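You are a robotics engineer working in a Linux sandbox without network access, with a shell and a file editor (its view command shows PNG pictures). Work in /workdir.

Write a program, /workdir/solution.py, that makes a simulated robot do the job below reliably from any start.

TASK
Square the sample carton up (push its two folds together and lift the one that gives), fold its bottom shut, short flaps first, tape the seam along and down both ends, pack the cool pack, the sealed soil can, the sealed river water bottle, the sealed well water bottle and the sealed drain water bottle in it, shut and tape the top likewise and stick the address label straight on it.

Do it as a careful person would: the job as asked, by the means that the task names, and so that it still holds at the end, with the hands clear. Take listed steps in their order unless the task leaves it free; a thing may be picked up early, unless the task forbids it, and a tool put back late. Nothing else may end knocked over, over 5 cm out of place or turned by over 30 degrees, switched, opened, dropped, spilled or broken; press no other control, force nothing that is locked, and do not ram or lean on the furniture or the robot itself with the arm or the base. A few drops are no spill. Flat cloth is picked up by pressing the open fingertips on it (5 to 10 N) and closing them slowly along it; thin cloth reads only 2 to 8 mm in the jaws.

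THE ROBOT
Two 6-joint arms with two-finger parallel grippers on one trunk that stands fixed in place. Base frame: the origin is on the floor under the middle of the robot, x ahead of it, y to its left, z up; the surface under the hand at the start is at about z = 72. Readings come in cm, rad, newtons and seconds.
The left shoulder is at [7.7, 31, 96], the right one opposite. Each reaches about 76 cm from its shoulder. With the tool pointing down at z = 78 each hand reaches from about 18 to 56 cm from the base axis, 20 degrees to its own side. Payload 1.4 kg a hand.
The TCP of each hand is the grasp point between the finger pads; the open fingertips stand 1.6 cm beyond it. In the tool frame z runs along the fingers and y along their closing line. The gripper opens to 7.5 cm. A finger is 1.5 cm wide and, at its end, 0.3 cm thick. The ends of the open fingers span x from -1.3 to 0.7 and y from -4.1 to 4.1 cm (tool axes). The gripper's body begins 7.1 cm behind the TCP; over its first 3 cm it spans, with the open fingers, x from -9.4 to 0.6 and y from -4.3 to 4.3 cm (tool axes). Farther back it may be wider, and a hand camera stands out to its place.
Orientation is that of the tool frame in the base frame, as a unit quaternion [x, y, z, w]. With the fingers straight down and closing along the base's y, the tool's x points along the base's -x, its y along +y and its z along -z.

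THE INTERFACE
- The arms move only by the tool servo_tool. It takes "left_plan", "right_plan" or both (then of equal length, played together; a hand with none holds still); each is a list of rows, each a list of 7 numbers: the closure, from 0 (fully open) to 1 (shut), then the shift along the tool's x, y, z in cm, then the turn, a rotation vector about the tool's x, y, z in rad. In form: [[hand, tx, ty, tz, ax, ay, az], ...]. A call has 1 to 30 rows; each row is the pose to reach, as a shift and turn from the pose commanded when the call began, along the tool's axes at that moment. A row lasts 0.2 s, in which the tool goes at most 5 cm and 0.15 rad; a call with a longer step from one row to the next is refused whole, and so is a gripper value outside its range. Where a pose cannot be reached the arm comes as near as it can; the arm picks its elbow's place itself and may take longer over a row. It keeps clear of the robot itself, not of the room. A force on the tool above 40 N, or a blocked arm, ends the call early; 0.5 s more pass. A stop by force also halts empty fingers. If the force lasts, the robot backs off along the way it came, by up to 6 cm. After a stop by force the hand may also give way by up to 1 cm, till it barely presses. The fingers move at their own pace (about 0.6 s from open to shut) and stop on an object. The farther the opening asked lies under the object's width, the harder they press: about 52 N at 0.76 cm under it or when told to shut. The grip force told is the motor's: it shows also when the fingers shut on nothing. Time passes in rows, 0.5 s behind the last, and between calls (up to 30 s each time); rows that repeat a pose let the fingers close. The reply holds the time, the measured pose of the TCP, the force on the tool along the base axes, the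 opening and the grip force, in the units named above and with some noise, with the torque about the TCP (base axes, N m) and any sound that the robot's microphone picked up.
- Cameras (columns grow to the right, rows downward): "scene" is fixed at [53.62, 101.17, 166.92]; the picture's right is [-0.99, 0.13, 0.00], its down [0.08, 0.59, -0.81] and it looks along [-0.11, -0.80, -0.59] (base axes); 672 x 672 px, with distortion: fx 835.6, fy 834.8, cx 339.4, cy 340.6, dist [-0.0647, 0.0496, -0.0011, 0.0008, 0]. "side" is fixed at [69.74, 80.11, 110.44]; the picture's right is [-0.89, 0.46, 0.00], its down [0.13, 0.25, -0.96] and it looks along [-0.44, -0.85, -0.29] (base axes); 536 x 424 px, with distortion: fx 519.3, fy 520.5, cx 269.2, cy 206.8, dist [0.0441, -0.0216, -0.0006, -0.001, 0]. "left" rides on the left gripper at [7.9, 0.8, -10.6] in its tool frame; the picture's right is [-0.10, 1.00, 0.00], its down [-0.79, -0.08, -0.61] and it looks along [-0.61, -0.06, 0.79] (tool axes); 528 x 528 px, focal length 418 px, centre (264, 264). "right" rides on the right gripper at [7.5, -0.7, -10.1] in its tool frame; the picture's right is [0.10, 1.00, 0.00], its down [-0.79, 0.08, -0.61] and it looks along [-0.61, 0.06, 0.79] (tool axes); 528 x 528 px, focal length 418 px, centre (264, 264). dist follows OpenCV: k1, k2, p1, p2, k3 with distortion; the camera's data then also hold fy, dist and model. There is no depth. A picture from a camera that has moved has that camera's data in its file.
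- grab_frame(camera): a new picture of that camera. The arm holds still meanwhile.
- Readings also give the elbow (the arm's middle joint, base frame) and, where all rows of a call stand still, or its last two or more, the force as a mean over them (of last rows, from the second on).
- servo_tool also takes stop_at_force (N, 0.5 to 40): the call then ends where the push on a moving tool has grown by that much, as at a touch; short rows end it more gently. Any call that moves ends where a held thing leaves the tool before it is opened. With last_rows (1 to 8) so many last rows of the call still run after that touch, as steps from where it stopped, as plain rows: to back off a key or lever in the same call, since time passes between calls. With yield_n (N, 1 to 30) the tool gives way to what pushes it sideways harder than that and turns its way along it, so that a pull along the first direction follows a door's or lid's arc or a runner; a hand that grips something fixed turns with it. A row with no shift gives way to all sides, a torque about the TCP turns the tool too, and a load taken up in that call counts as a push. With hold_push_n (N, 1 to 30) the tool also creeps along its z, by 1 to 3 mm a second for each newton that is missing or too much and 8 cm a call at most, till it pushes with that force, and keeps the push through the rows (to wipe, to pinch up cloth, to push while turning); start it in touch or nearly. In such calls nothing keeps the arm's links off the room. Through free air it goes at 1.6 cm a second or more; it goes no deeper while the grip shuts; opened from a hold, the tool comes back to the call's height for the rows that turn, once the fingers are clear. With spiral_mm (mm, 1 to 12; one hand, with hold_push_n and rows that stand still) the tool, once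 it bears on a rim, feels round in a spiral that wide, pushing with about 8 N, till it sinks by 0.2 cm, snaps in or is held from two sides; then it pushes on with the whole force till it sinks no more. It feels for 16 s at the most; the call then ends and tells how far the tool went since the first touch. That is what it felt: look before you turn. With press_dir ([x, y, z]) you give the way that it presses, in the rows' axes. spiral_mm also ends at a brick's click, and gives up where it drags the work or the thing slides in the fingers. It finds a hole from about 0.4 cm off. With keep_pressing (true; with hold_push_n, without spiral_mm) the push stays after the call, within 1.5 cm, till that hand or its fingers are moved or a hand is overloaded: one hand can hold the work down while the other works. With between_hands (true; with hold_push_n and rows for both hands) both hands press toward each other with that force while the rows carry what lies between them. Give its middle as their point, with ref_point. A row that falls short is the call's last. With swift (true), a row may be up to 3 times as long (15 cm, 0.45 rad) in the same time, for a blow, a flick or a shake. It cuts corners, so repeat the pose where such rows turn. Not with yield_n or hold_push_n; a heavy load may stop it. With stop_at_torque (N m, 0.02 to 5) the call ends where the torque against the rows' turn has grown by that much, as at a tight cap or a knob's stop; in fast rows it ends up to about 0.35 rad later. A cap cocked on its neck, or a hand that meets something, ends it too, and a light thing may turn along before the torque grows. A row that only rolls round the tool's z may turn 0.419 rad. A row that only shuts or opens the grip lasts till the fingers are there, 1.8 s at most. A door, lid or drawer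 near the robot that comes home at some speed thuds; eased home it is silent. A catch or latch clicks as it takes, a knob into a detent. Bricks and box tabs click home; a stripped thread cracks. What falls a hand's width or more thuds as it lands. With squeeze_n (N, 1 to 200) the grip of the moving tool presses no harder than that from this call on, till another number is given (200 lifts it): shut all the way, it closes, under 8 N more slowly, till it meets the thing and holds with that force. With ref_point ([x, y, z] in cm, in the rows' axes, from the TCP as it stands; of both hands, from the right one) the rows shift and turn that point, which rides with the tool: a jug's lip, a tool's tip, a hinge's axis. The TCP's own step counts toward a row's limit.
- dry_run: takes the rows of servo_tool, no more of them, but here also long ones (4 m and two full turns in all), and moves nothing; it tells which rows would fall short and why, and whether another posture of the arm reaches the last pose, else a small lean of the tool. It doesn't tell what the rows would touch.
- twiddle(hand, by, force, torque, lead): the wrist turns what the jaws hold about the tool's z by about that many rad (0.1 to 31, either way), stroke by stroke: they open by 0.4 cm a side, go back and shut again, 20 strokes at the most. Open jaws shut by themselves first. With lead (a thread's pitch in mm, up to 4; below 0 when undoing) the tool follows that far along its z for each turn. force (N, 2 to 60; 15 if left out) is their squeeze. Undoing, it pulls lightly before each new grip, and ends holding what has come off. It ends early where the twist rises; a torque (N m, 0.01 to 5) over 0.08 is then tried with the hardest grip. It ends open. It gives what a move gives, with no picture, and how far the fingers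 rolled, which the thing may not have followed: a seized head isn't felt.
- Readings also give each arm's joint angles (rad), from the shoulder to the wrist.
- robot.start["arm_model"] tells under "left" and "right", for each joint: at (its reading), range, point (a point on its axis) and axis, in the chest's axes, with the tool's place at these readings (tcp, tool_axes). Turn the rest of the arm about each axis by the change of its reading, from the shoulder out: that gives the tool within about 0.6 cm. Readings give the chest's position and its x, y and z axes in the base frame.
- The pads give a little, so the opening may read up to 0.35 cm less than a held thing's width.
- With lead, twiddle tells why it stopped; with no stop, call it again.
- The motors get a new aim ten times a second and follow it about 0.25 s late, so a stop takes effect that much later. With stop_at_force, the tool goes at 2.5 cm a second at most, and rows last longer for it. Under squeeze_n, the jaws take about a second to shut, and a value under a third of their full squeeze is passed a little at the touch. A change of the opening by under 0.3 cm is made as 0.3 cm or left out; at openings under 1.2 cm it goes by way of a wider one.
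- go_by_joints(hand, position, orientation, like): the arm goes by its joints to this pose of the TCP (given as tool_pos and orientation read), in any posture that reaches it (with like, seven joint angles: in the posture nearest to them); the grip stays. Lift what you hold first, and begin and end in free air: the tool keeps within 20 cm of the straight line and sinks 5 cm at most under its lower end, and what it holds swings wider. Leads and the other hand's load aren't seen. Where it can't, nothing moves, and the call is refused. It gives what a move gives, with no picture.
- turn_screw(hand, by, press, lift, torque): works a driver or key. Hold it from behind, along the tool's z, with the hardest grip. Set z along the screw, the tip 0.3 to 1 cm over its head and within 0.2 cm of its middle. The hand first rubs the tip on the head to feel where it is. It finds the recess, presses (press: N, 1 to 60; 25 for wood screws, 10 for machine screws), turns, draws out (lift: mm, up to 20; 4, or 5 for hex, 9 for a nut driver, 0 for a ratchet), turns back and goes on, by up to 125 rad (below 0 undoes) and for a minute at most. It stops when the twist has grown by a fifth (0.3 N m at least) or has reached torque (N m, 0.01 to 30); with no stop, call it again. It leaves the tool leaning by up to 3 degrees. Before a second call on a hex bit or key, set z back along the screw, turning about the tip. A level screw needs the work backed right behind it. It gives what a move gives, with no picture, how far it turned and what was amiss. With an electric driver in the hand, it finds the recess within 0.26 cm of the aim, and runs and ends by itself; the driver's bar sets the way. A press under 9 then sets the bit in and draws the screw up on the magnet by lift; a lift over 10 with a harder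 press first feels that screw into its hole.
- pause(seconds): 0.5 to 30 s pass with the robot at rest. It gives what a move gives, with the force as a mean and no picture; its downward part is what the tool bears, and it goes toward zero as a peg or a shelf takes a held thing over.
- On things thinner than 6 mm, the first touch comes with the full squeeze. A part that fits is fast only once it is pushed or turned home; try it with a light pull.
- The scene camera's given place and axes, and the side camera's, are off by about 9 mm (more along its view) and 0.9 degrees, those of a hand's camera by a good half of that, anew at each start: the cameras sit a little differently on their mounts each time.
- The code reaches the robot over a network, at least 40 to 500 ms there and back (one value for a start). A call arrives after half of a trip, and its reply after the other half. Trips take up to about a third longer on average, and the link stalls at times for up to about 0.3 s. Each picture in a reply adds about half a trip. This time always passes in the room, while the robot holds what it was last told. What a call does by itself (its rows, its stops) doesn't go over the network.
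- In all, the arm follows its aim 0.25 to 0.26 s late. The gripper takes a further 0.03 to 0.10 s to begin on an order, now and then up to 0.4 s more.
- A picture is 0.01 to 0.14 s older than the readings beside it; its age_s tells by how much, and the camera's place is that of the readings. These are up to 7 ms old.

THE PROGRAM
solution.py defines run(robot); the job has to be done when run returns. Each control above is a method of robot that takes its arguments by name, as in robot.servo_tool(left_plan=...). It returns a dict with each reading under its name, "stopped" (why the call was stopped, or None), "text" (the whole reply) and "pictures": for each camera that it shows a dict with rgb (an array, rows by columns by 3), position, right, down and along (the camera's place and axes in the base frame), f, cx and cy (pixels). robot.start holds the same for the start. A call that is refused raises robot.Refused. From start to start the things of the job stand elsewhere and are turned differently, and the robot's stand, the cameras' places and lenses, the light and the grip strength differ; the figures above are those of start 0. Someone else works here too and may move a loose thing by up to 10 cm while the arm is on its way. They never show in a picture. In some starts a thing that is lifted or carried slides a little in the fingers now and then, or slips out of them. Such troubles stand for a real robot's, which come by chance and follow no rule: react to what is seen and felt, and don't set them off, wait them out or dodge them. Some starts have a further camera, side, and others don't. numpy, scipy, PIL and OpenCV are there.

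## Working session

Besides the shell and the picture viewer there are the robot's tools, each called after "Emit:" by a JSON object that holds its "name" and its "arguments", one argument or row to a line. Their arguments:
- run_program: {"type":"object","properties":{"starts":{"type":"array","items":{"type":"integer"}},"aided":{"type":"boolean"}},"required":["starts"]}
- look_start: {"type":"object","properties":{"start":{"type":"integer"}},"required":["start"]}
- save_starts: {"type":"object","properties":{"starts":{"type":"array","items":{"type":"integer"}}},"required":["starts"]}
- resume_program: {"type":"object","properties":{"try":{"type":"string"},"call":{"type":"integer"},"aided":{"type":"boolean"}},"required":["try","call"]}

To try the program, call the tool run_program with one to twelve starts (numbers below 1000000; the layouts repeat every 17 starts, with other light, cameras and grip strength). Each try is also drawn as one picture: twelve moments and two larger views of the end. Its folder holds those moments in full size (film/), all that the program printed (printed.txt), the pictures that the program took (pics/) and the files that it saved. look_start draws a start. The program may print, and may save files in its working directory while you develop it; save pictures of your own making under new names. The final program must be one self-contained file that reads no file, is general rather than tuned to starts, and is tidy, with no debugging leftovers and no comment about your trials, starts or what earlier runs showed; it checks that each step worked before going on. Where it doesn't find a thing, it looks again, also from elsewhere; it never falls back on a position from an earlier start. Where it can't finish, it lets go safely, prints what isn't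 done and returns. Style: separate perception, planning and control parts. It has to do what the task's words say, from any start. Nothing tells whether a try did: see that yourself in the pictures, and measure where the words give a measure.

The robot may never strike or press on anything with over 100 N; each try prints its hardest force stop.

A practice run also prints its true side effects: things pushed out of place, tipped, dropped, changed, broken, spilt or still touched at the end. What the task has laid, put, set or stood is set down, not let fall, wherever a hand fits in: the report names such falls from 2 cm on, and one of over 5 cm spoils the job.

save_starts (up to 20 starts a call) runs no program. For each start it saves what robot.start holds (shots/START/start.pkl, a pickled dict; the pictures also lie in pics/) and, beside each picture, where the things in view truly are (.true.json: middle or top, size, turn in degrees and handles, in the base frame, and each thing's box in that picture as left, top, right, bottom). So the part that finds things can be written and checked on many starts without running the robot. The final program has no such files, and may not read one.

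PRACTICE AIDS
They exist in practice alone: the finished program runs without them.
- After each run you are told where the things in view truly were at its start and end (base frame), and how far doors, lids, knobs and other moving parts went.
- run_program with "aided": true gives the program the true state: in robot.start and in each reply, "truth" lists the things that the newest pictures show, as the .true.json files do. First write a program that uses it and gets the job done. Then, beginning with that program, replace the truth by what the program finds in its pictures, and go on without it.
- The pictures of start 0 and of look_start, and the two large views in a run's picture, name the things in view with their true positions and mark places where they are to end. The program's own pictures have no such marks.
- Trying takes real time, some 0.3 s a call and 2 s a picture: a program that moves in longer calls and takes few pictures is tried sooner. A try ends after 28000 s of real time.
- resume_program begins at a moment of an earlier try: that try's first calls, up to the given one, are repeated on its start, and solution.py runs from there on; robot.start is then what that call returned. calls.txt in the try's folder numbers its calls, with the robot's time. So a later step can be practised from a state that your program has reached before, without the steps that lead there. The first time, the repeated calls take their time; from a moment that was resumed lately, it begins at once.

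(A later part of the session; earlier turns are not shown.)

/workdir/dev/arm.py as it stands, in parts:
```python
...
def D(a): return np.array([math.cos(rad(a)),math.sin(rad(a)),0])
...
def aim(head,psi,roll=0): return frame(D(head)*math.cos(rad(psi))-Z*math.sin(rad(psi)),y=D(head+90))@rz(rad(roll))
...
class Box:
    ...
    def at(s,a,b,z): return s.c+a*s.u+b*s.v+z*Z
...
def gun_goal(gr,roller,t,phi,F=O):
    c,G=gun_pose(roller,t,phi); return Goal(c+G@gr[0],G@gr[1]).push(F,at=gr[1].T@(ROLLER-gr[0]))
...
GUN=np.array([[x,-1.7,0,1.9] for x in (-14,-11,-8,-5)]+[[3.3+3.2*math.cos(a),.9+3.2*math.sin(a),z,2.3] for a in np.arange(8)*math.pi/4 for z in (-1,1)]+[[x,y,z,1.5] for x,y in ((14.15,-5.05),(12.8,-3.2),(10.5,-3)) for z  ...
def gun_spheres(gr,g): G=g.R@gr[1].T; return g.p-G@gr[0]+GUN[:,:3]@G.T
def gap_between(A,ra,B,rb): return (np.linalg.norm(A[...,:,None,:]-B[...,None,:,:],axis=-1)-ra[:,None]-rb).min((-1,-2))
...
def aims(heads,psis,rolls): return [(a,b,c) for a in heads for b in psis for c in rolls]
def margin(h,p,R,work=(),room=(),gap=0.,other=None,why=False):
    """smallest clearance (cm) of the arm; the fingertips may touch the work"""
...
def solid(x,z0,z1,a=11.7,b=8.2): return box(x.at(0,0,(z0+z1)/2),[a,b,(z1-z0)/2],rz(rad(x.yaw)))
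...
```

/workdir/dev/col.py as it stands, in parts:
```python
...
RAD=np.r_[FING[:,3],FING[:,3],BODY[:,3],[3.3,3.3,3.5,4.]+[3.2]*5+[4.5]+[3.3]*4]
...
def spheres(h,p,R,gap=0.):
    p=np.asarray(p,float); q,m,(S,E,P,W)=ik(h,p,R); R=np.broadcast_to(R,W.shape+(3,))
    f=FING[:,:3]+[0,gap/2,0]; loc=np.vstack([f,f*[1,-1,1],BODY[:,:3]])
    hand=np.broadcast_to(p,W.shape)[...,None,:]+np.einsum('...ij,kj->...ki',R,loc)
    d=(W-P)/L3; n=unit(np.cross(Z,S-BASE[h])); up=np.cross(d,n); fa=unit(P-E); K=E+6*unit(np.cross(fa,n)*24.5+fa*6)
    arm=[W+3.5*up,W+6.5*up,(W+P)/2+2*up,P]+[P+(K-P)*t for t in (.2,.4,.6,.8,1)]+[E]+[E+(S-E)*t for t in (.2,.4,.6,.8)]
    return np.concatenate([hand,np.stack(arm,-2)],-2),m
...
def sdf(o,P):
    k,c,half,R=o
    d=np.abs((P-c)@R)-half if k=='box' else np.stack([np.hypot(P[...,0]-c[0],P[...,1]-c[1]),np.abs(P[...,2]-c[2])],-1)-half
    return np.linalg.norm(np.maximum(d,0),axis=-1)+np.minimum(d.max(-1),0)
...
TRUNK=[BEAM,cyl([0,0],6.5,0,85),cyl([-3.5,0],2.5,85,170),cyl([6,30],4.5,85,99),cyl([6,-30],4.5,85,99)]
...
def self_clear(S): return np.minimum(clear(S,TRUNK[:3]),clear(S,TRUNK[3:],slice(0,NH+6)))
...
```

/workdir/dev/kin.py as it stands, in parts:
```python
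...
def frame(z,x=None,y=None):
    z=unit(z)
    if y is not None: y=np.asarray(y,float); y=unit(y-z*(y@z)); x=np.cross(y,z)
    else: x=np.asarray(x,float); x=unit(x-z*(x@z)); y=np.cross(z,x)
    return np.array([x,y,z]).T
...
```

View /workdir/tmp/z.png

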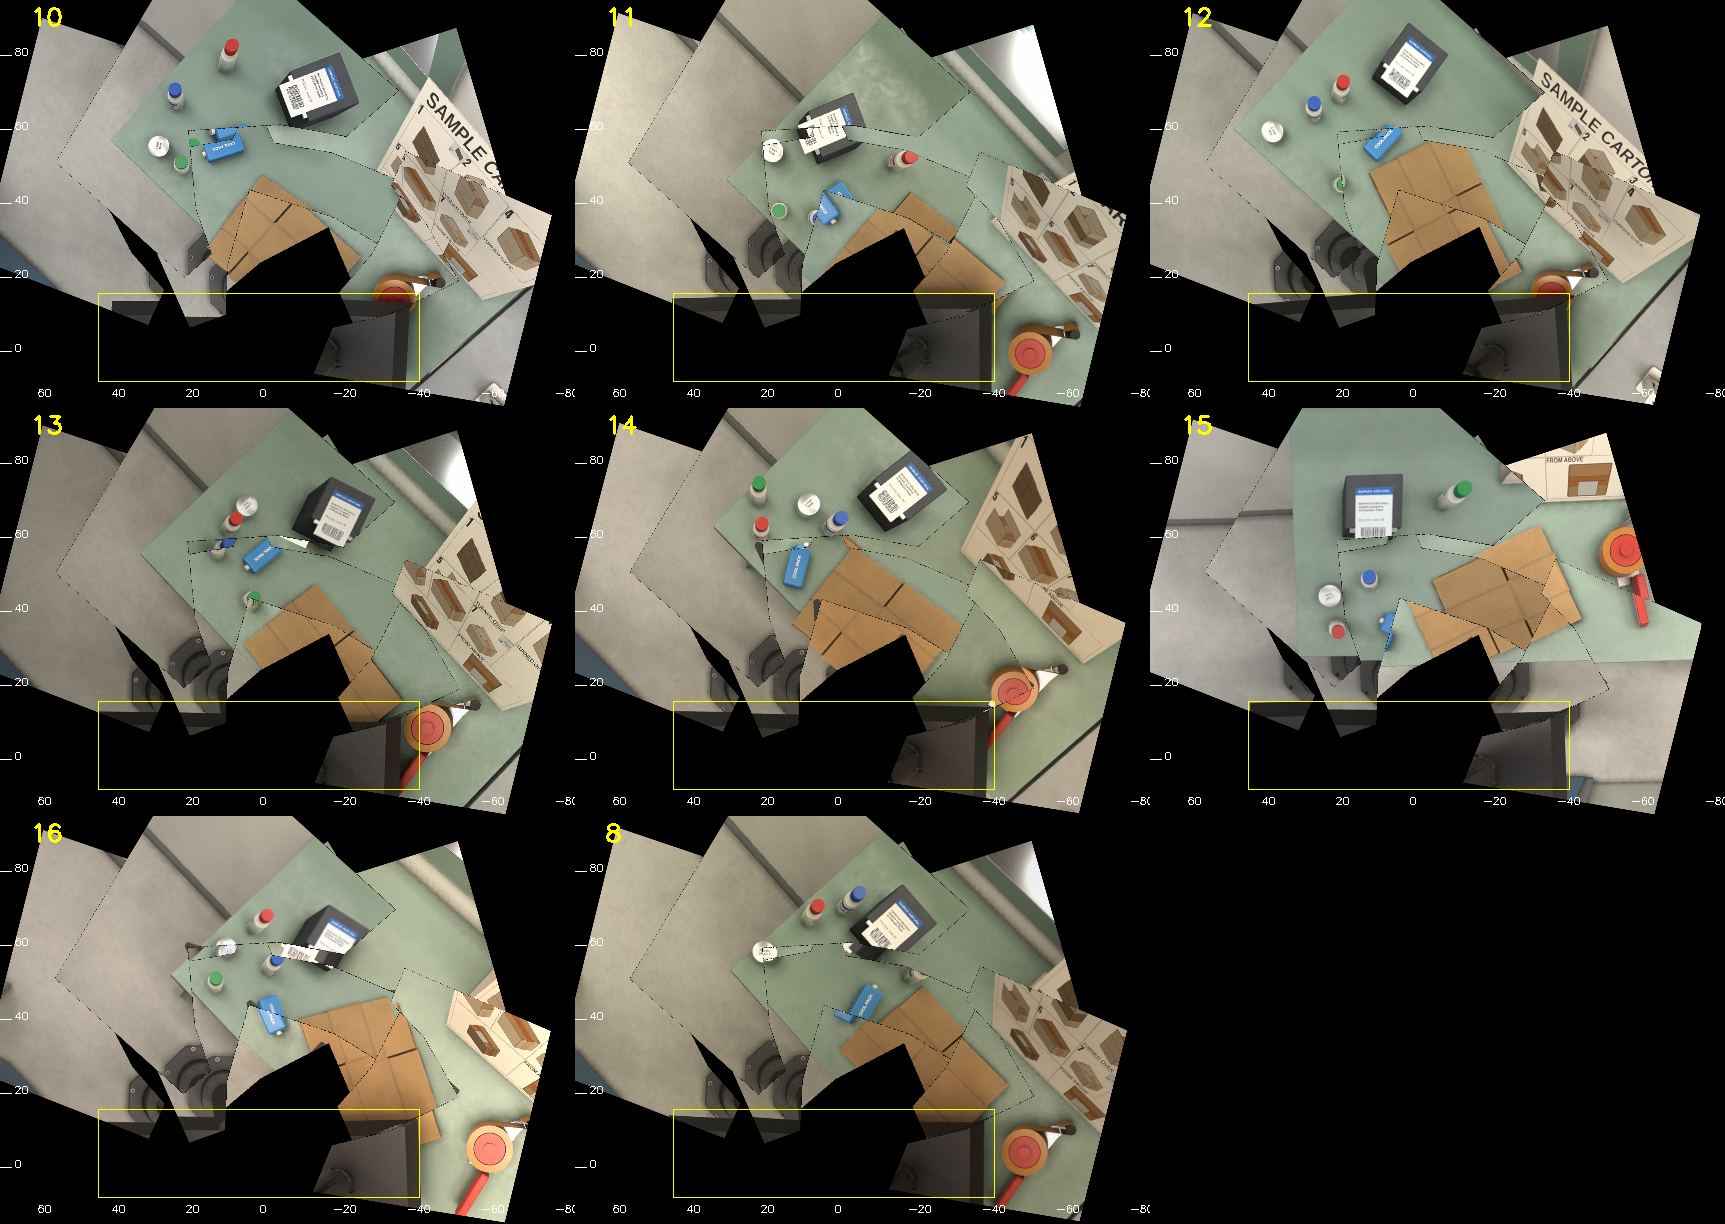

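View /workdir/tmp/z2.png

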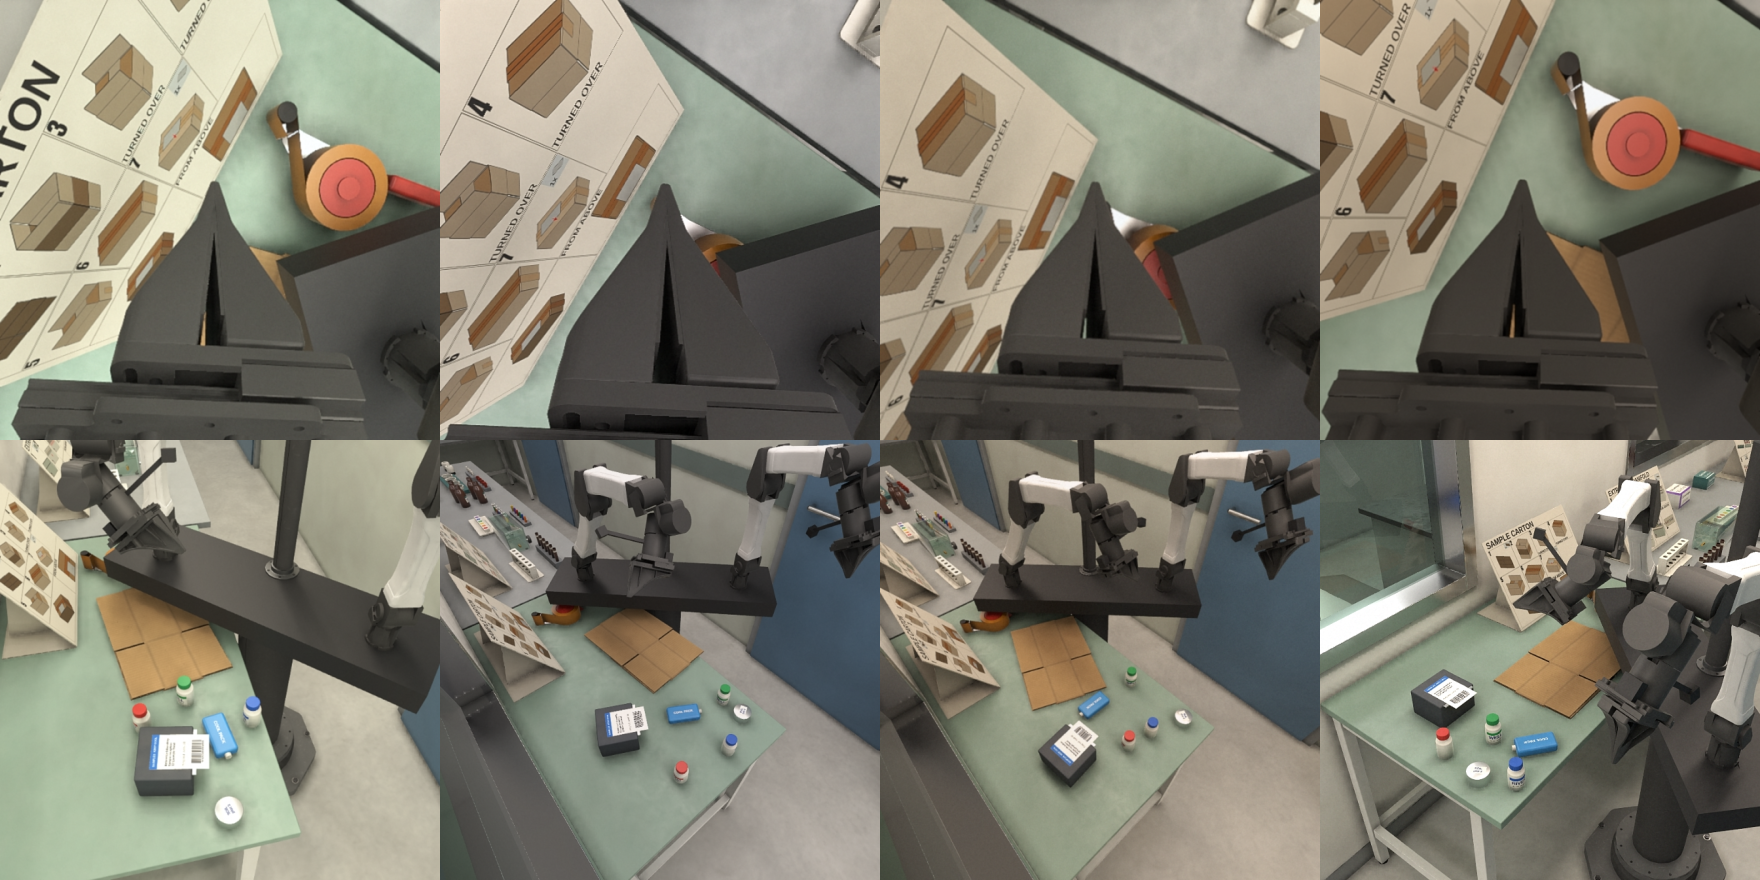

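```bash
cd /workdir
cat dev/fold.py dev/gun.py; for r in 018 021 029 030 031 033 036; do echo "== $r"; cat runs/${r}_start7/exp_copy.py | grep -v '^from'; done
```

```text
from ctl import *
class Box:
    def __init__(s,c,yaw,H): s.c=np.array([c[0],c[1],72.]); s.yaw=yaw; s.u=D(yaw); s.v=D(yaw+90); s.H=H
    def at(s,a,b,z): return s.c+a*s.u+b*s.v+z*Z
def box_truth(b,H):
    c,a,s=tube(b); y=ang(a); y=(y+180)%180-180; x=Box(c,y,H); print('   box',x.c[:2],round(y,1),'shear',round((ang(s)-ang(a))%180)); return x
def arc(x,n,half,al,r,side=0,up=0):
    """point on a flap whose wall has outward normal n"""
    return x.c+n*(half-r*math.sin(rad(al)))+np.cross(Z,n)*side+(x.H+up+r*math.cos(rad(al)))*Z
def polar(b,h,x,n,half,off=TIP):
    p,R=b.pose(h); t=p+R@off-x.c; a=half-t@n; z=t[2]-x.H; print(f'     {h[0]} r{math.hypot(a,z):.1f} a{math.degrees(math.atan2(a,z)):.0f} s{t@np.cross(Z,n):.1f}')
def short_flap(b,h,x,other=None,als=(0,15,30,45,60,75,90,105,120,135),r=6.2,side=0,turn=0,ps=(45,65,75)):
    k=-1 if h=='left' else 1; n=k*x.u; head=ang(-n)
    def P(al,r=r,up=0): return tipat(arc(x,n,11.5,al,r,side,up),aim(head+np.interp(al,[0,90],[turn,0]),np.interp(al,[0,90,135],ps)),1)
    a0=als[0]-25
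    b.move(**{h:[P(a0,up=5),P(a0)]},hold=1)
    for al in als:
        track(b,{h:P(al),**(other or {})},gain=.85); fresh(b); polar(b,h,x,n,11.5)
    b.move(**{h:[P(a) for a in (110,90,70)]+[P(60,up=7)]},v=1,hold=1); fresh(b)
SKI=np.array([-4.95,0,-1.2])
def ski(x,a,side,z,tilt=31.6,lean=0):
    t=rad(tilt); R=rv(x.u*rad(lean))@frame(-Z*math.cos(t)-x.u*math.sin(t),x=-x.u)
    return tipat(x.at(a,side,z),R,1,off=SKI)
def roll(x,al,ins=2.5,r=5.3,ps=15,g=None,down=0):
    Q=rv(x.u*rad(al)); tip=x.at(-11.5+ins,8,x.H-down)+Q@Z*r
    return tipat(tip,Q@aim(x.yaw,ps),*([] if g is None else [g]))
def roll2(x,k,al,ins=2.5,r=6.,ps=10,g=None,down=0):
    """k=+1 far flap, -1 near flap"""
    Q=rv(k*x.u*rad(al)); tip=x.at(-11.5+ins,8*k,x.H-down)+Q@Z*r
    return tipat(tip,Q@aim(x.yaw,ps),*([] if g is None else [g]))
from ctl import *
ROLLER=np.array([14.15,-5.05,0])
def grasp_in_gun(beta,x=-6.,dz=-0.5):
    """tool pose in the gun frame"""
    b=math.radians(beta); return np.array([x,-1.7,dz]),frame([math.sin(b),0,-math.cos(b)],y=[0,1,0])
def gun_pose(roller,t,phi,cant=0):
    """roller centre, travel direction, lean in degrees -> gun centre, axes"""
    f=math.radians(phi); gx=-math.sin(f)*t-math.cos(f)*Z; gz=np.cross(Z,t); G=rv(t*math.radians(cant))@np.array([gx,np.cross(gz,gx),gz]).T
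    return roller-G@ROLLER,G
def tool_for(g,gr): return g[0]+g[1]@gr[0],g[1]@gr[1]
def flipg(gr): return gr[0],gr[1]@rz(math.pi)
def gun_truth(b):
    g=b.truth['red tape gun']; return np.array(g['centre']),rz(math.radians(g['yaw']))
def gshow(b):
    print('   G',{k:v for k,v in b.truth['red tape gun'].items() if k in('centre','yaw','tilt','handles')},[ (k,v) for k,v in b.truth.items() if 'tape' in k and 'gun' not in k])
def gload(h,g,gr,F=np.zeros(3),w=4.):
    """command for gun pose g, with the roller exerting F"""
    p,R=tool_for(g,gr); com=g[0]+g[1]@[2.5,0,0]; rol=g[0]+g[1]@ROLLER
    return loaded(h,(p,R),F+w*Z,at=np.zeros(3),M=(np.cross(com-p,w*Z)+np.cross(rol-p,F))/100)
def groll(b,x,gr,h='right'):
    p,R=b.pose(h); G=R@gr[1].T; c=p-G@gr[0]; r=c+G@ROLLER-x.c; t=-x.u
    print(f'     roller u{r@x.u:.1f} v{r@x.v:.1f} z{r[2]:.1f} phi{math.degrees(math.atan2(-G[:,0]@t,-G[2,0])):.0f} cant{math.degrees(math.asin(G[2,2])):.0f} yaw{math.degrees(math.asin(G[:,2]@t)):.0f}', [(np.array(g['centre'])-c).round(1) for g in b.last_truth if 'gun' in g['name']], [g for g in b.last_truth if 'tape' in g['name'] and 'gun' not in g['name']])
== 018
def main(b):
    c,u,v=geo(b)
    A=c-11.5*u; B=c+11.5*u
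    RR=lambda t: frame(-u*math.sin(rad(t))-Z*math.cos(rad(t)),x=-v)
    def arc(th,dz,r=16): return B+r*math.cos(rad(th))*u+(0.3+r*math.sin(rad(th))+dz)*Z
    b.move(right=[tipat(arc(100,0,15),RR(38)),tipat(arc(110,0,15),RR(38))],v=.6,hold=1); fresh(b,0)
    b.move(right=[tipat(arc(t,0,15.8),RR(38)) for t in (100,90,80,70,60,50)],v=1,hold=1); fresh(b,0)
    b.move(right=[tipat(arc(42,0,17.5),RR(38)),tipat(arc(40,0,21),RR(38))],v=1,hold=1); fresh(b,0)
    b.move(left=[(b.cmd['left'][0]-3*u+2*Z,None),(b.cmd['left'][0]-8*u+18*Z,None)],right=[(b.cmd['right'][0]+2*u+2*Z,None),(b.cmd['right'][0]+4*u+8*Z,None)],v=2,hold=1); fresh(b,0)
    b.look('side'); b.look('scene'); fresh(b); print(tube(b))
== 021
def main(b):
    p,R=b.cmd['right']; v=D(17)
    b.move(right=[(p+2.5*v,aim(17,68,-90)),(p+1.5*v+2*Z,aim(17,62,-90)),(p-2*v+7*Z,aim(17,55,-90))],v=1,hold=1); b.look('scene'); fresh(b)
    c,a,s=tube(b); c[2]=72; a,s=ang(a),ang(s); print(c,a,s)
    def P(c,a,s,z,g=None,ps=65):
        o={}
        for h,k in (('left',-1),('right',1)): o[h]=tipat(c+k*11.5*D(a)-k*1.5*D(s)+z*Z,aim(s,ps),*([g] if g is not None else []))
        return o
    b.move(left=(None,None,.35),right=(None,None,.35))
    for h in HANDS: b.joints(h,*P(c,a,s,28.5,ps=48)[h])
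    b.move(**P(c,a,s,22.5),v=1,hold=1); b.look('side'); fresh(b,0)
    b.move(**P(c,a,s,22.5,1),hold=3); fresh(b)
    c2=np.array([42,2,72.])
    for k,a2,s2 in ((.5,-75,-10),(1,-78,12),(1,-95,30),(1,-115,42),(1,-95,25),(1,-78,12)):
        b.move(**P(c+(c2-c)*k,a2,s2,22.8),v=1,w=.08,hold=1); fresh(b,0)
        if a2==-115: b.look('scene')
    b.look('side'); b.move(**P(c2,-78,-8,22.6),v=1,hold=1); b.move(**P(c2,-78,-8,22.6,.3),hold=2); b.look('scene'); fresh(b)
== 029
def main(b):
    c=np.array([48.35,3.15,72]); a,s=-77.3,-38.5; E=2
    def P(c,a,s,z,g=None,ps=65):
        return {h:tipat(c+k*11.3*D(a)+(k*E-1)*D(s)+z*Z,aim(s,ps),*([g] if g is not None else [])) for h,k in (('left',-1),('right',1))}
    b.move(**P(c,a,s,28,ps=42)); b.move(**P(c,a,s,23.8,ps=52),v=1,hold=1); b.move(**P(c,a,s,23.8,1,ps=52),hold=3); fresh(b)
    c2=np.array([42,2,72.])
    for k,a2,s2 in ((.5,-75,-10),(1,-78,12),(1,-106,38),(1,-84,14)):
        b.move(**P(c+(c2-c)*k,a2,s2,23.9,ps=52),v=1,w=.08,hold=1); fresh(b,0)
    c=c2; u=D(-80); v=D(10); H=17.7
    def S(al,r=6.3,up=0,gap=0,ps=52,tilt=0,hands=HANDS):
        o={}
        for h,k in (('left',-1),('right',1)):
            R=rv(v*k*rad(tilt))@aim(10,ps)
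            tip=c+k*(11.5-r*math.sin(rad(al)))*u+(k*E-1)*v+(H+up+r*math.cos(rad(al)))*Z
            if h in hands: o[h]=tipat(tip,R,1-gap/7.5,off=TIP+[0,-k*gap/2,0])
        return o
    def where():
        s=''
        for h,k in (('left',-1),('right',1)):
            p,R=b.pose(h); t=p+R@(TIP+[0,-k*b.gap(h)/2,0])-c; x=11.5-k*t@u; z=t[2]-H; s+=f' r{math.hypot(x,z):.1f} a{math.degrees(math.atan2(x,z)):.0f} v{t@v:.1f} |'
        print('   ',s)
    b.move(**S(15),hold=1); fresh(b); where()
    for al,g,t in ((25,3,5),(42,3.8,16),(58,3.8,25),(72,3.8,32)):
        track(b,S(al,gap=g,tilt=t),gain=.9); fresh(b); where()
    b.look('side')
    b.move(**S(45,up=.5,tilt=30,gap=3.8),v=.7,hold=1); b.move(**S(30,up=7,tilt=30,gap=3.8),v=1,hold=1); b.look('scene'); fresh(b)
== 030
def main(b):
    x=Box([42,2],-80,17.7); u,v=x.u,x.v
    hold={'right':tipat(x.at(11.3,1,23.6),aim(12,52))}
    def S(al,r=6.1,up=0,gap=0,tilt=0): return tipat(arc(x,-u,11.5,al,r,3,up),rv(-v*rad(tilt))@aim(10,55),1-gap/7.5,off=TIP+[0,gap/2,0])
    b.move(left=S(12),**hold,hold=1); fresh(b)
    for al,g,t in ((22,2.5,0),(34,3.5,4),(46,3.8,8),(58,3.8,12),(70,3.8,15)):
        track(b,{'left':S(al,gap=g,tilt=t),**hold},gain=.85); fresh(b); polar(b,'left',x,-u,11.5,TIP+[0,g/2,0])
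    b.move(left=[S(45,up=.5,tilt=15,gap=3.8),S(30,up=7,tilt=15,gap=3.8)],**hold,v=.8,hold=1); fresh(b)
    x=box_truth(b,17.7)
    short_flap(b,'left',x,hold,als=(45,60,75,90,105,120,135))
    b.look('side')
== 031
def main(b):
    x=box_truth(b,17.7); u,v=x.u,x.v; U=x.yaw
    RL=aim(U,35); b.move(left=[tipat(x.at(-15,0,27),RL),tipat(x.at(-14,0,16),RL),tipat(x.at(-11.9,0,16),RL)],hold=1)
    back={'left':tipat(x.at(-11.8,0,16),RL)}
    b.close('right',.6); b.move(right=(b.cmd['right'][0]+6*Z,None)); fresh(b)
    short_flap(b,'right',x,back,als=(10,25,40,55,70,85,100,115,130,140),turn=-25,ps=(45,62,72))
    b.look('side'); fresh(b); x=box_truth(b,18.1); u,v=x.u,x.v; U=x.yaw
    b.move(left=[tipat(x.at(-16,0,17),RL),tipat(x.at(-16,3,30),RL)],right=(b.cmd['right'][0]+8*u+2*Z,aim(45,45)))
    RR=aim(U+90+45,50); b.move(right=[tipat(x.at(8,-10,30),RR),tipat(x.at(0,-10.5,28),RR),tipat(x.at(0,-10.5,16.5),RR),tipat(x.at(0,-8.4,16.5),RR)],hold=1)
    back={'right':tipat(x.at(0,-8.3,16.5),RR)}
    def P(al,r=6.3,up=0): return tipat(arc(x,v,8,al,r,0,up),aim(U+15,55),1)
    b.move(left=[P(-25,up=6),P(-25)],hold=1)
    for al in (5,15,25,35,45,55,70):
        track(b,{'left':P(al),**back},gain=.85); fresh(b); polar(b,'left',x,v,8)
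    b.look('side'); b.look('scene')
== 033
def main(b):
    x=box_truth(b,18.1); u,v=x.u,x.v; U=x.yaw; H=x.H
    b.move(left=[(b.cmd['left'][0]-3*u,None),roll(x,0,ins=-4,g=.3)])
    b.joints('right',*ski(x,0,-2.6,H+9)[:2])
    b.move(right=ski(x,0,-2.6,H+5),hold=1); b.look('side')
    for z in (3,1.2,-.3,-.5): track(b,{'right':ski(x,0,-2.6,H+z)},gain=.85); fresh(b)
    hold={'right':ski(x,0,-2.6,H-.5)}
    b.move(left=roll(x,0),v=1,hold=1); b.look('side'); b.close('left',1); fresh(b)
    for al in (12,24,36,46): track(b,{'left':roll(x,al,down=.7),**hold},gain=.6); fresh(b)
    b.look('side'); b.look('scene')
    b.move(right=ski(x,0,-3,H+11),v=1,hold=1); fresh(b)
    for al in (58,70): track(b,{'left':roll(x,al,down=.7)},gain=.6); fresh(b)
    b.look('side')
    b.move(left=roll(x,45),hold=1); b.close('left',.65); b.move(left=roll(x,42,ins=-3),v=1,hold=1); fresh(b); b.look('scene')
== 036
def main(b):
    x=box_truth(b,18.1); u,v=x.u,x.v; U=x.yaw; H=x.H
    b.move(left=[roll2(x,1,30,ins=-4),roll2(x,-1,0,ins=-4,g=.4)],v=3,w=.14)
    track(b,{'left':roll2(x,-1,0,ins=-2)}); b.move(left=(b.cmd['left'][0]+4.5*u,None),v=1,hold=1); b.close('left',1); fresh(b)
    b.move(left=[loaded('left',roll2(x,-1,al),-4*Z,M=-u*m) for al,m in ((0,.1),(15,.35),(30,.4),(45,.4),(60,.4),(78,.4))],v=.6,w=.08,hold=2); fresh(b); b.look('side')
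    x=box_truth(b,18.1); u,v=x.u,x.v; U=x.yaw
    b.move(left=roll2(x,-1,42),hold=1); b.close('left',.65); b.move(left=roll2(x,-1,40,ins=-3),v=1,hold=1); fresh(b)
    x=box_truth(b,18.1); u,v=x.u,x.v; U=x.yaw
    def N(n,al): return -n*math.cos(rad(al))-Z*math.sin(rad(al))
    def P(al,r=6.,up=0,a=1): return tipat(arc(x,-v,8,al,r,a,up+.2),aim(U+135,45),1)
    def L(al,up=0,r=5.9,g=4.2,a=3): return tipat(arc(x,v,8,al,r,a,up+.2),aim(U,35),1-g/7.5,off=TIP+[0,g/2,0])
    b.move(right=(b.cmd['right'][0]+6*u,None)); b.joints('right',*P(15,up=6)[:2])
    b.move(left=[(b.cmd['left'][0]+7*Z,aim(U,40),1),L(20,4,g=0),L(25,g=0)],right=[P(15,up=6),P(20,up=3),P(25)],hold=1); b.look('side')
    for al,f in ((40,1),(55,3),(70,5),(90,8)):
        g=np.interp(al,[70,90],[0,0])
        b.move(left=loaded('left',L(al,g=g),f*N(v,al)),right=loaded('right',P(al),f*N(-v,al)),v=.6,hold=1); fresh(b); polar(b,'left',x,v,8); polar(b,'right',x,-v,8)
    b.look('side')
    b.move(left=[loaded('left',L(90),-8*Z),loaded('left',L(90),-16*Z)],v=.4,hold=2); fresh(b)
    b.move(right=[P(90),P(80,up=8,a=6)],v=1,hold=1); fresh(b); b.look('side'); b.look('left')
```

```bash
cd /workdir; cat > tmp/tp.py <<'E'
import sys; sys.path.insert(0,'/workdir/dev')
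from arm import *
def grasp(beta,x=-5.2,dz=-.6):
    b=rad(beta); return np.array([x,-1.7,dz]),frame([math.sin(b),0,-math.cos(b)],y=[0,1,0])@rz(math.pi)
KEY=[(15.5,-5,10),(12.7,-5,10),(12.7,1.2,10),(3,1.2,10),(-6,1.2,35),(-11.5,1.2,58),(-12.7,-4.5,58),(-12.7,-4.5,40)]
def rm(x,gr):
    gs=[gun_goal(gr,x.at(u,0,x.H+z),-x.u,phi) for u,z,phi in KEY]; P=np.array([g.p for g in gs]); R=np.array([g.R for g in gs])
    S,m=spheres('right',P,R,2.2); G=np.array([gun_spheres(gr,g) for g in gs])
    gb=min((sdf(o,G)-GUN[:,3]).min() for o in TRUNK)
    return min((m*12).min(),self_clear(S).min()-2.5,gb-1),S,G
LC=aims(range(-135,46,15),(25,35,45,55,65),range(-90,91,45))
def lm(x,S,G,idx,pts,cands,gap):
    best=-9
    R=np.array([aim(x.yaw+a,b,c) for a,b,c in cands])
    for u,v in pts:
        p=x.at(u,v,x.H)-R@TIP; L,m=spheres('left',p,R,gap); ok=margin('left',p,R,[solid(x,0,x.H)],gap=gap); k=ok>0
        if not k.any(): continue
        sc=ok[k]
        for i in idx: sc=np.minimum(sc,np.minimum(gap_between(L[k],RAD,S[i],RAD)-2,gap_between(L[k],RAD,G[i],GUN[:,3])-1))
        best=max(best,sc.max())
    return best
if __name__=='__main__':
  for yaw in (-45,-55,-65,-75,-85):
    print('yaw',yaw,'   y:',*[f'{y:9d}' for y in range(5,-31,-5)])
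    for X in (32,36,40,44,48):
        row=[]
        for Y in range(5,-31,-5):
            out=[]
            for H in (18.45,10.8):
                x=Box((X,Y),yaw,H); b=-9; r0=-9
                for beta in (0,15,30):
                    r,S,G=rm(x,grasp(beta)); r0=max(r0,r)
                    if r>max(b,-.5): b=max(b,min(r,lm(x,S,G,(5,6,7),((2,4),(6,4)),LC,0)))
                out.append(f'{b:4.1f}' if b>-9 else '   .')
            row.append('/'.join(out))
        print('   x',X,'     ',*row)
E
time python3 tmp/tp.py
```

```text
yaw -45    y:         5         0        -5       -10       -15       -20       -25       -30
   x 32          ./   .    ./   .    ./   .    ./   .    ./   .    ./   .    ./   .    ./   .
   x 36          ./   .    ./   .    ./   .    ./   .    ./   .  1.9/   .  1.0/   .    ./   .
   x 40          ./   . -0.4/   .  1.2/ 0.8  1.6/ 0.3  2.7/ 0.1  1.9/ 0.2  2.0/ 0.5  1.5/ 1.3
   x 44       -1.6/-0.7  0.1/ 0.5  1.2/ 0.9  2.0/ 1.4  2.0/ 1.4  2.0/ 1.4  1.8/ 1.4  0.6/ 1.4
   x 48       -0.6/ 0.5  0.5/ 2.0  1.1/ 2.0  1.5/ 2.4  1.8/ 2.2  1.8/ 2.0  1.4/ 1.8 -2.8/-1.1
yaw -55    y:         5         0        -5       -10       -15       -20       -25       -30
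   x 32          ./   .    ./   .    ./   .    ./   .    ./   .    ./   .  1.4/   .    ./   .
   x 36          ./   .    ./   . -0.3/   . -0.2/-0.0  0.6/ 0.5  0.8/-0.4  2.0/-0.2  1.8/-0.1
   x 40          ./   . -1.7/   . -0.2/   .  1.1/-0.8  1.4/ 1.4  1.8/ 1.4  1.8/ 1.4  1.1/ 1.4
   x 44       -2.0/-1.4 -1.0/ 0.1  0.0/ 1.7  0.5/ 2.1  0.2/ 1.2  0.6/ 1.3  1.1/ 1.3 -1.1/-1.1
   x 48       -2.0/-1.5 -0.8/ 0.4 -0.4/ 1.3 -0.7/ 0.9 -0.9/ 0.8 -1.1/ 0.1 -1.3/-1.1    ./-4.0
yaw -65    y:         5         0        -5       -10       -15       -20       -25       -30
   x 32          ./   .    ./   .    ./   . -0.3/   .  0.1/   . -0.4/ 1.0  0.5/ 1.1  1.8/ 0.1
   x 36          ./   .    ./   . -1.7/   . -0.2/   .  0.7/-2.8  0.1/-0.8  0.1/-0.2 -0.1/-0.3
   x 40          ./   . -2.4/-2.0 -0.8/ 0.0 -0.2/ 1.3 -0.7/ 1.2 -0.7/ 0.4 -1.5/-0.4 -2.1/-1.1
   x 44       -3.1/-3.2 -2.6/-2.5 -1.7/-0.3 -1.0/ 0.6 -1.5/ 0.0 -2.7/-0.7 -3.1/-1.7 -4.9/-4.9
   x 48       -1.9/-1.6 -2.4/-1.5 -2.4/-0.9 -2.4/-0.4 -2.9/-0.9 -3.8/-2.4 -5.4/-4.7    ./   .
yaw -75    y:         5         0        -5       -10       -15       -20       -25       -30
   x 32          ./   .    ./   . -2.4/   . -1.3/   . -0.2/   . -0.8/-4.2 -1.1/-2.5 -2.0/-2.5
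   x 36          ./   .    ./   . -2.8/-2.5 -1.3/-0.3 -0.8/-0.2 -1.4/ 0.1 -2.9/-0.9 -3.3/-2.6
   x 40          ./   . -2.5/-2.5 -2.7/-2.7 -2.2/-1.0 -2.4/ 0.1 -2.7/-0.8 -3.9/-2.3 -5.5/-5.5
   x 44          ./   . -1.0/-0.7 -2.3/-1.1 -3.1/-1.1 -2.9/-1.4 -3.8/-2.3 -5.1/-3.8 -5.7/-5.5
   x 48          ./   . -0.5/ 1.1 -2.3/ 0.2 -3.9/-0.9 -4.1/-2.5 -5.0/-3.0 -5.8/-4.7    ./   .
yaw -85    y:         5         0        -5       -10       -15       -20       -25       -30
   x 32          ./   .    ./   .    ./   . -2.9/   . -2.0/-3.8 -2.5/-3.4 -3.1/-4.0 -4.2/-4.2
   x 36          ./   . -0.7/-0.9 -1.8/-1.6 -2.3/-2.7 -2.9/-1.5 -3.0/-2.4 -2.3/-3.7 -4.9/-3.9
   x 40          ./   .    ./   . -0.4/ 0.3 -1.8/ 0.2 -3.5/-0.6 -3.9/-2.2 -4.1/-3.1 -3.9/-4.7
   x 44          ./   .    ./   . -0.0/ 2.2 -1.8/ 0.6 -2.6/-0.8 -4.0/-3.2 -3.5/-3.7 -5.0/-5.3
   x 48          ./   .    ./   .  0.4/ 2.0 -1.8/ 0.3 -3.2/-1.7 -4.1/-3.4 -4.0/-5.2    ./   .
real	1m5.640s
user	1m2.655s
sys	0m2.605s
```

```bash
cd /workdir; cat runs/020_start7/exp_copy.py runs/046_start7/exp_copy.py | grep -v '^from'; cat > tmp/hs.py <<'E'
import sys; sys.path.insert(0,'/workdir/dev')
from arm import *
ims=[]
for i,k in ((0,2),(2,7),(4,14),(5,3),(6,9),(9,0),(11,5),(13,16),(14,3),(16,4),(8,1),(12,18)):
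    d=glob.glob(f'/workdir/runs/05[23]_start{i}')[0]; ims.append(cv2.resize(cv2.imread(f'{d}/v{k:02d}.png'),(400,400),interpolation=cv2.INTER_AREA))
cv2.imwrite('/workdir/tmp/z.png',np.vstack([np.hstack(ims[i:i+4]) for i in (0,4,8)]))
E
python3 tmp/hs.py
```

```text
def main(b):
    c,u,v=geo(b); h='right'
    k=np.array(b.truth['carton back wall']['centre']); H=k[2]-72
    R=lambda psi: frame(v*math.cos(rad(psi))-Z*math.sin(rad(psi)),x=u)
    Q=k-9*v
    ap=[tipat(Q-4*v+9*Z,R(45),.2),tipat(Q-3.5*v+1.5*Z,R(45)),tipat(Q-.5*v-.5*Z,R(45))]
    E=np.array([42,0,72.])-6*v+((Q-c)@u-5.5)*u*0+5.5*u   # under the tip at the end of the lift
    def at(th,back): # back: how far the foot has been dragged
        foot=(Q+22*v)*[1,1,0]+72*Z; foot=foot+(E-foot)*back; t=rad(th)
        return foot+(-22*math.cos(t)+H*math.sin(t))*v+(22*math.sin(t)+H*math.cos(t))*Z
    lift=[tipat(at(th,k),R(ps)) for th,k,ps in ((15,.15,45),(30,.4,45),(45,.7,50),(60,1,62),(70,1,68),(80,1,72),(90,1,75))]
    b.move(left=(b.cmd['left'][0]+[0,8,12],None))
    b.move(right=(b.cmd['right'][0]+[-8,-3,4],None,.2))
    b.joints(h,*ap[0][:2]); b.move(right=ap[1:],v=1.2,hold=1); b.look('side'); b.look('right'); fresh(b)
    b.close(h,1); b.look('side'); fresh(b)
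    for p in lift: b.move(right=p,v=1.2,hold=1); fresh(b)
    b.look('side'); b.close(h,.4); b.look('side'); fresh(b); print(tube(b))
def main(b):
    x=box_truth(b,18.1); u,v=x.u,x.v; U=x.yaw
    slab=[solid(x,0,36,b=20)]; R={}
    for h,k in (('left',-1),('right',1)):
        R[h]=choose(h,[(x.at(k*11.8,s,z),None,slab) for s,z in ((-2,5.5),(-4,13),(-2,19),(5,13))],aims(U+90+90*k+np.arange(-60,61,10),range(0,61,10),range(-110,111,22)))
    P=lambda s,z,out=0,f=0,w=0: dict(left=tip(x.at(-11.8-out,s,z),R['left'],0).push(f*u+w*Z),right=tip(x.at(11.8+out,s,z),R['right'],0).push(-f*u+w*Z))
    def go(*ps,v=.7,pic=0):
        b.move(**{h:[p[h] for p in ps] for h in HANDS},v=v,df=1.5,hold=2); t=things(b); print('     ',x.of(b.point('left')),x.of(b.point('right')),[(k[7:],x.of(t[k]['centre']).round(1)) for k in ('carton','carton back wall') if k in t])
        if pic: b.look('scene')
    b.swing(**P(-2,14,5)); go(P(-2,5.5,3),P(-2,5.5,0),v=1.5); go(P(-2,5.5,0,4),pic=1)
    for s,z in ((-2,8.5),(-3,11),(-4,13),(-4,15.5),(-3,18),(-2,19)): go(P(s,z,0,4,.5),pic=1)
    go(P(2,16,0,4),P(5,13,0,4),pic=1); go(P(5,13),P(5,13,3),pic=1)
```

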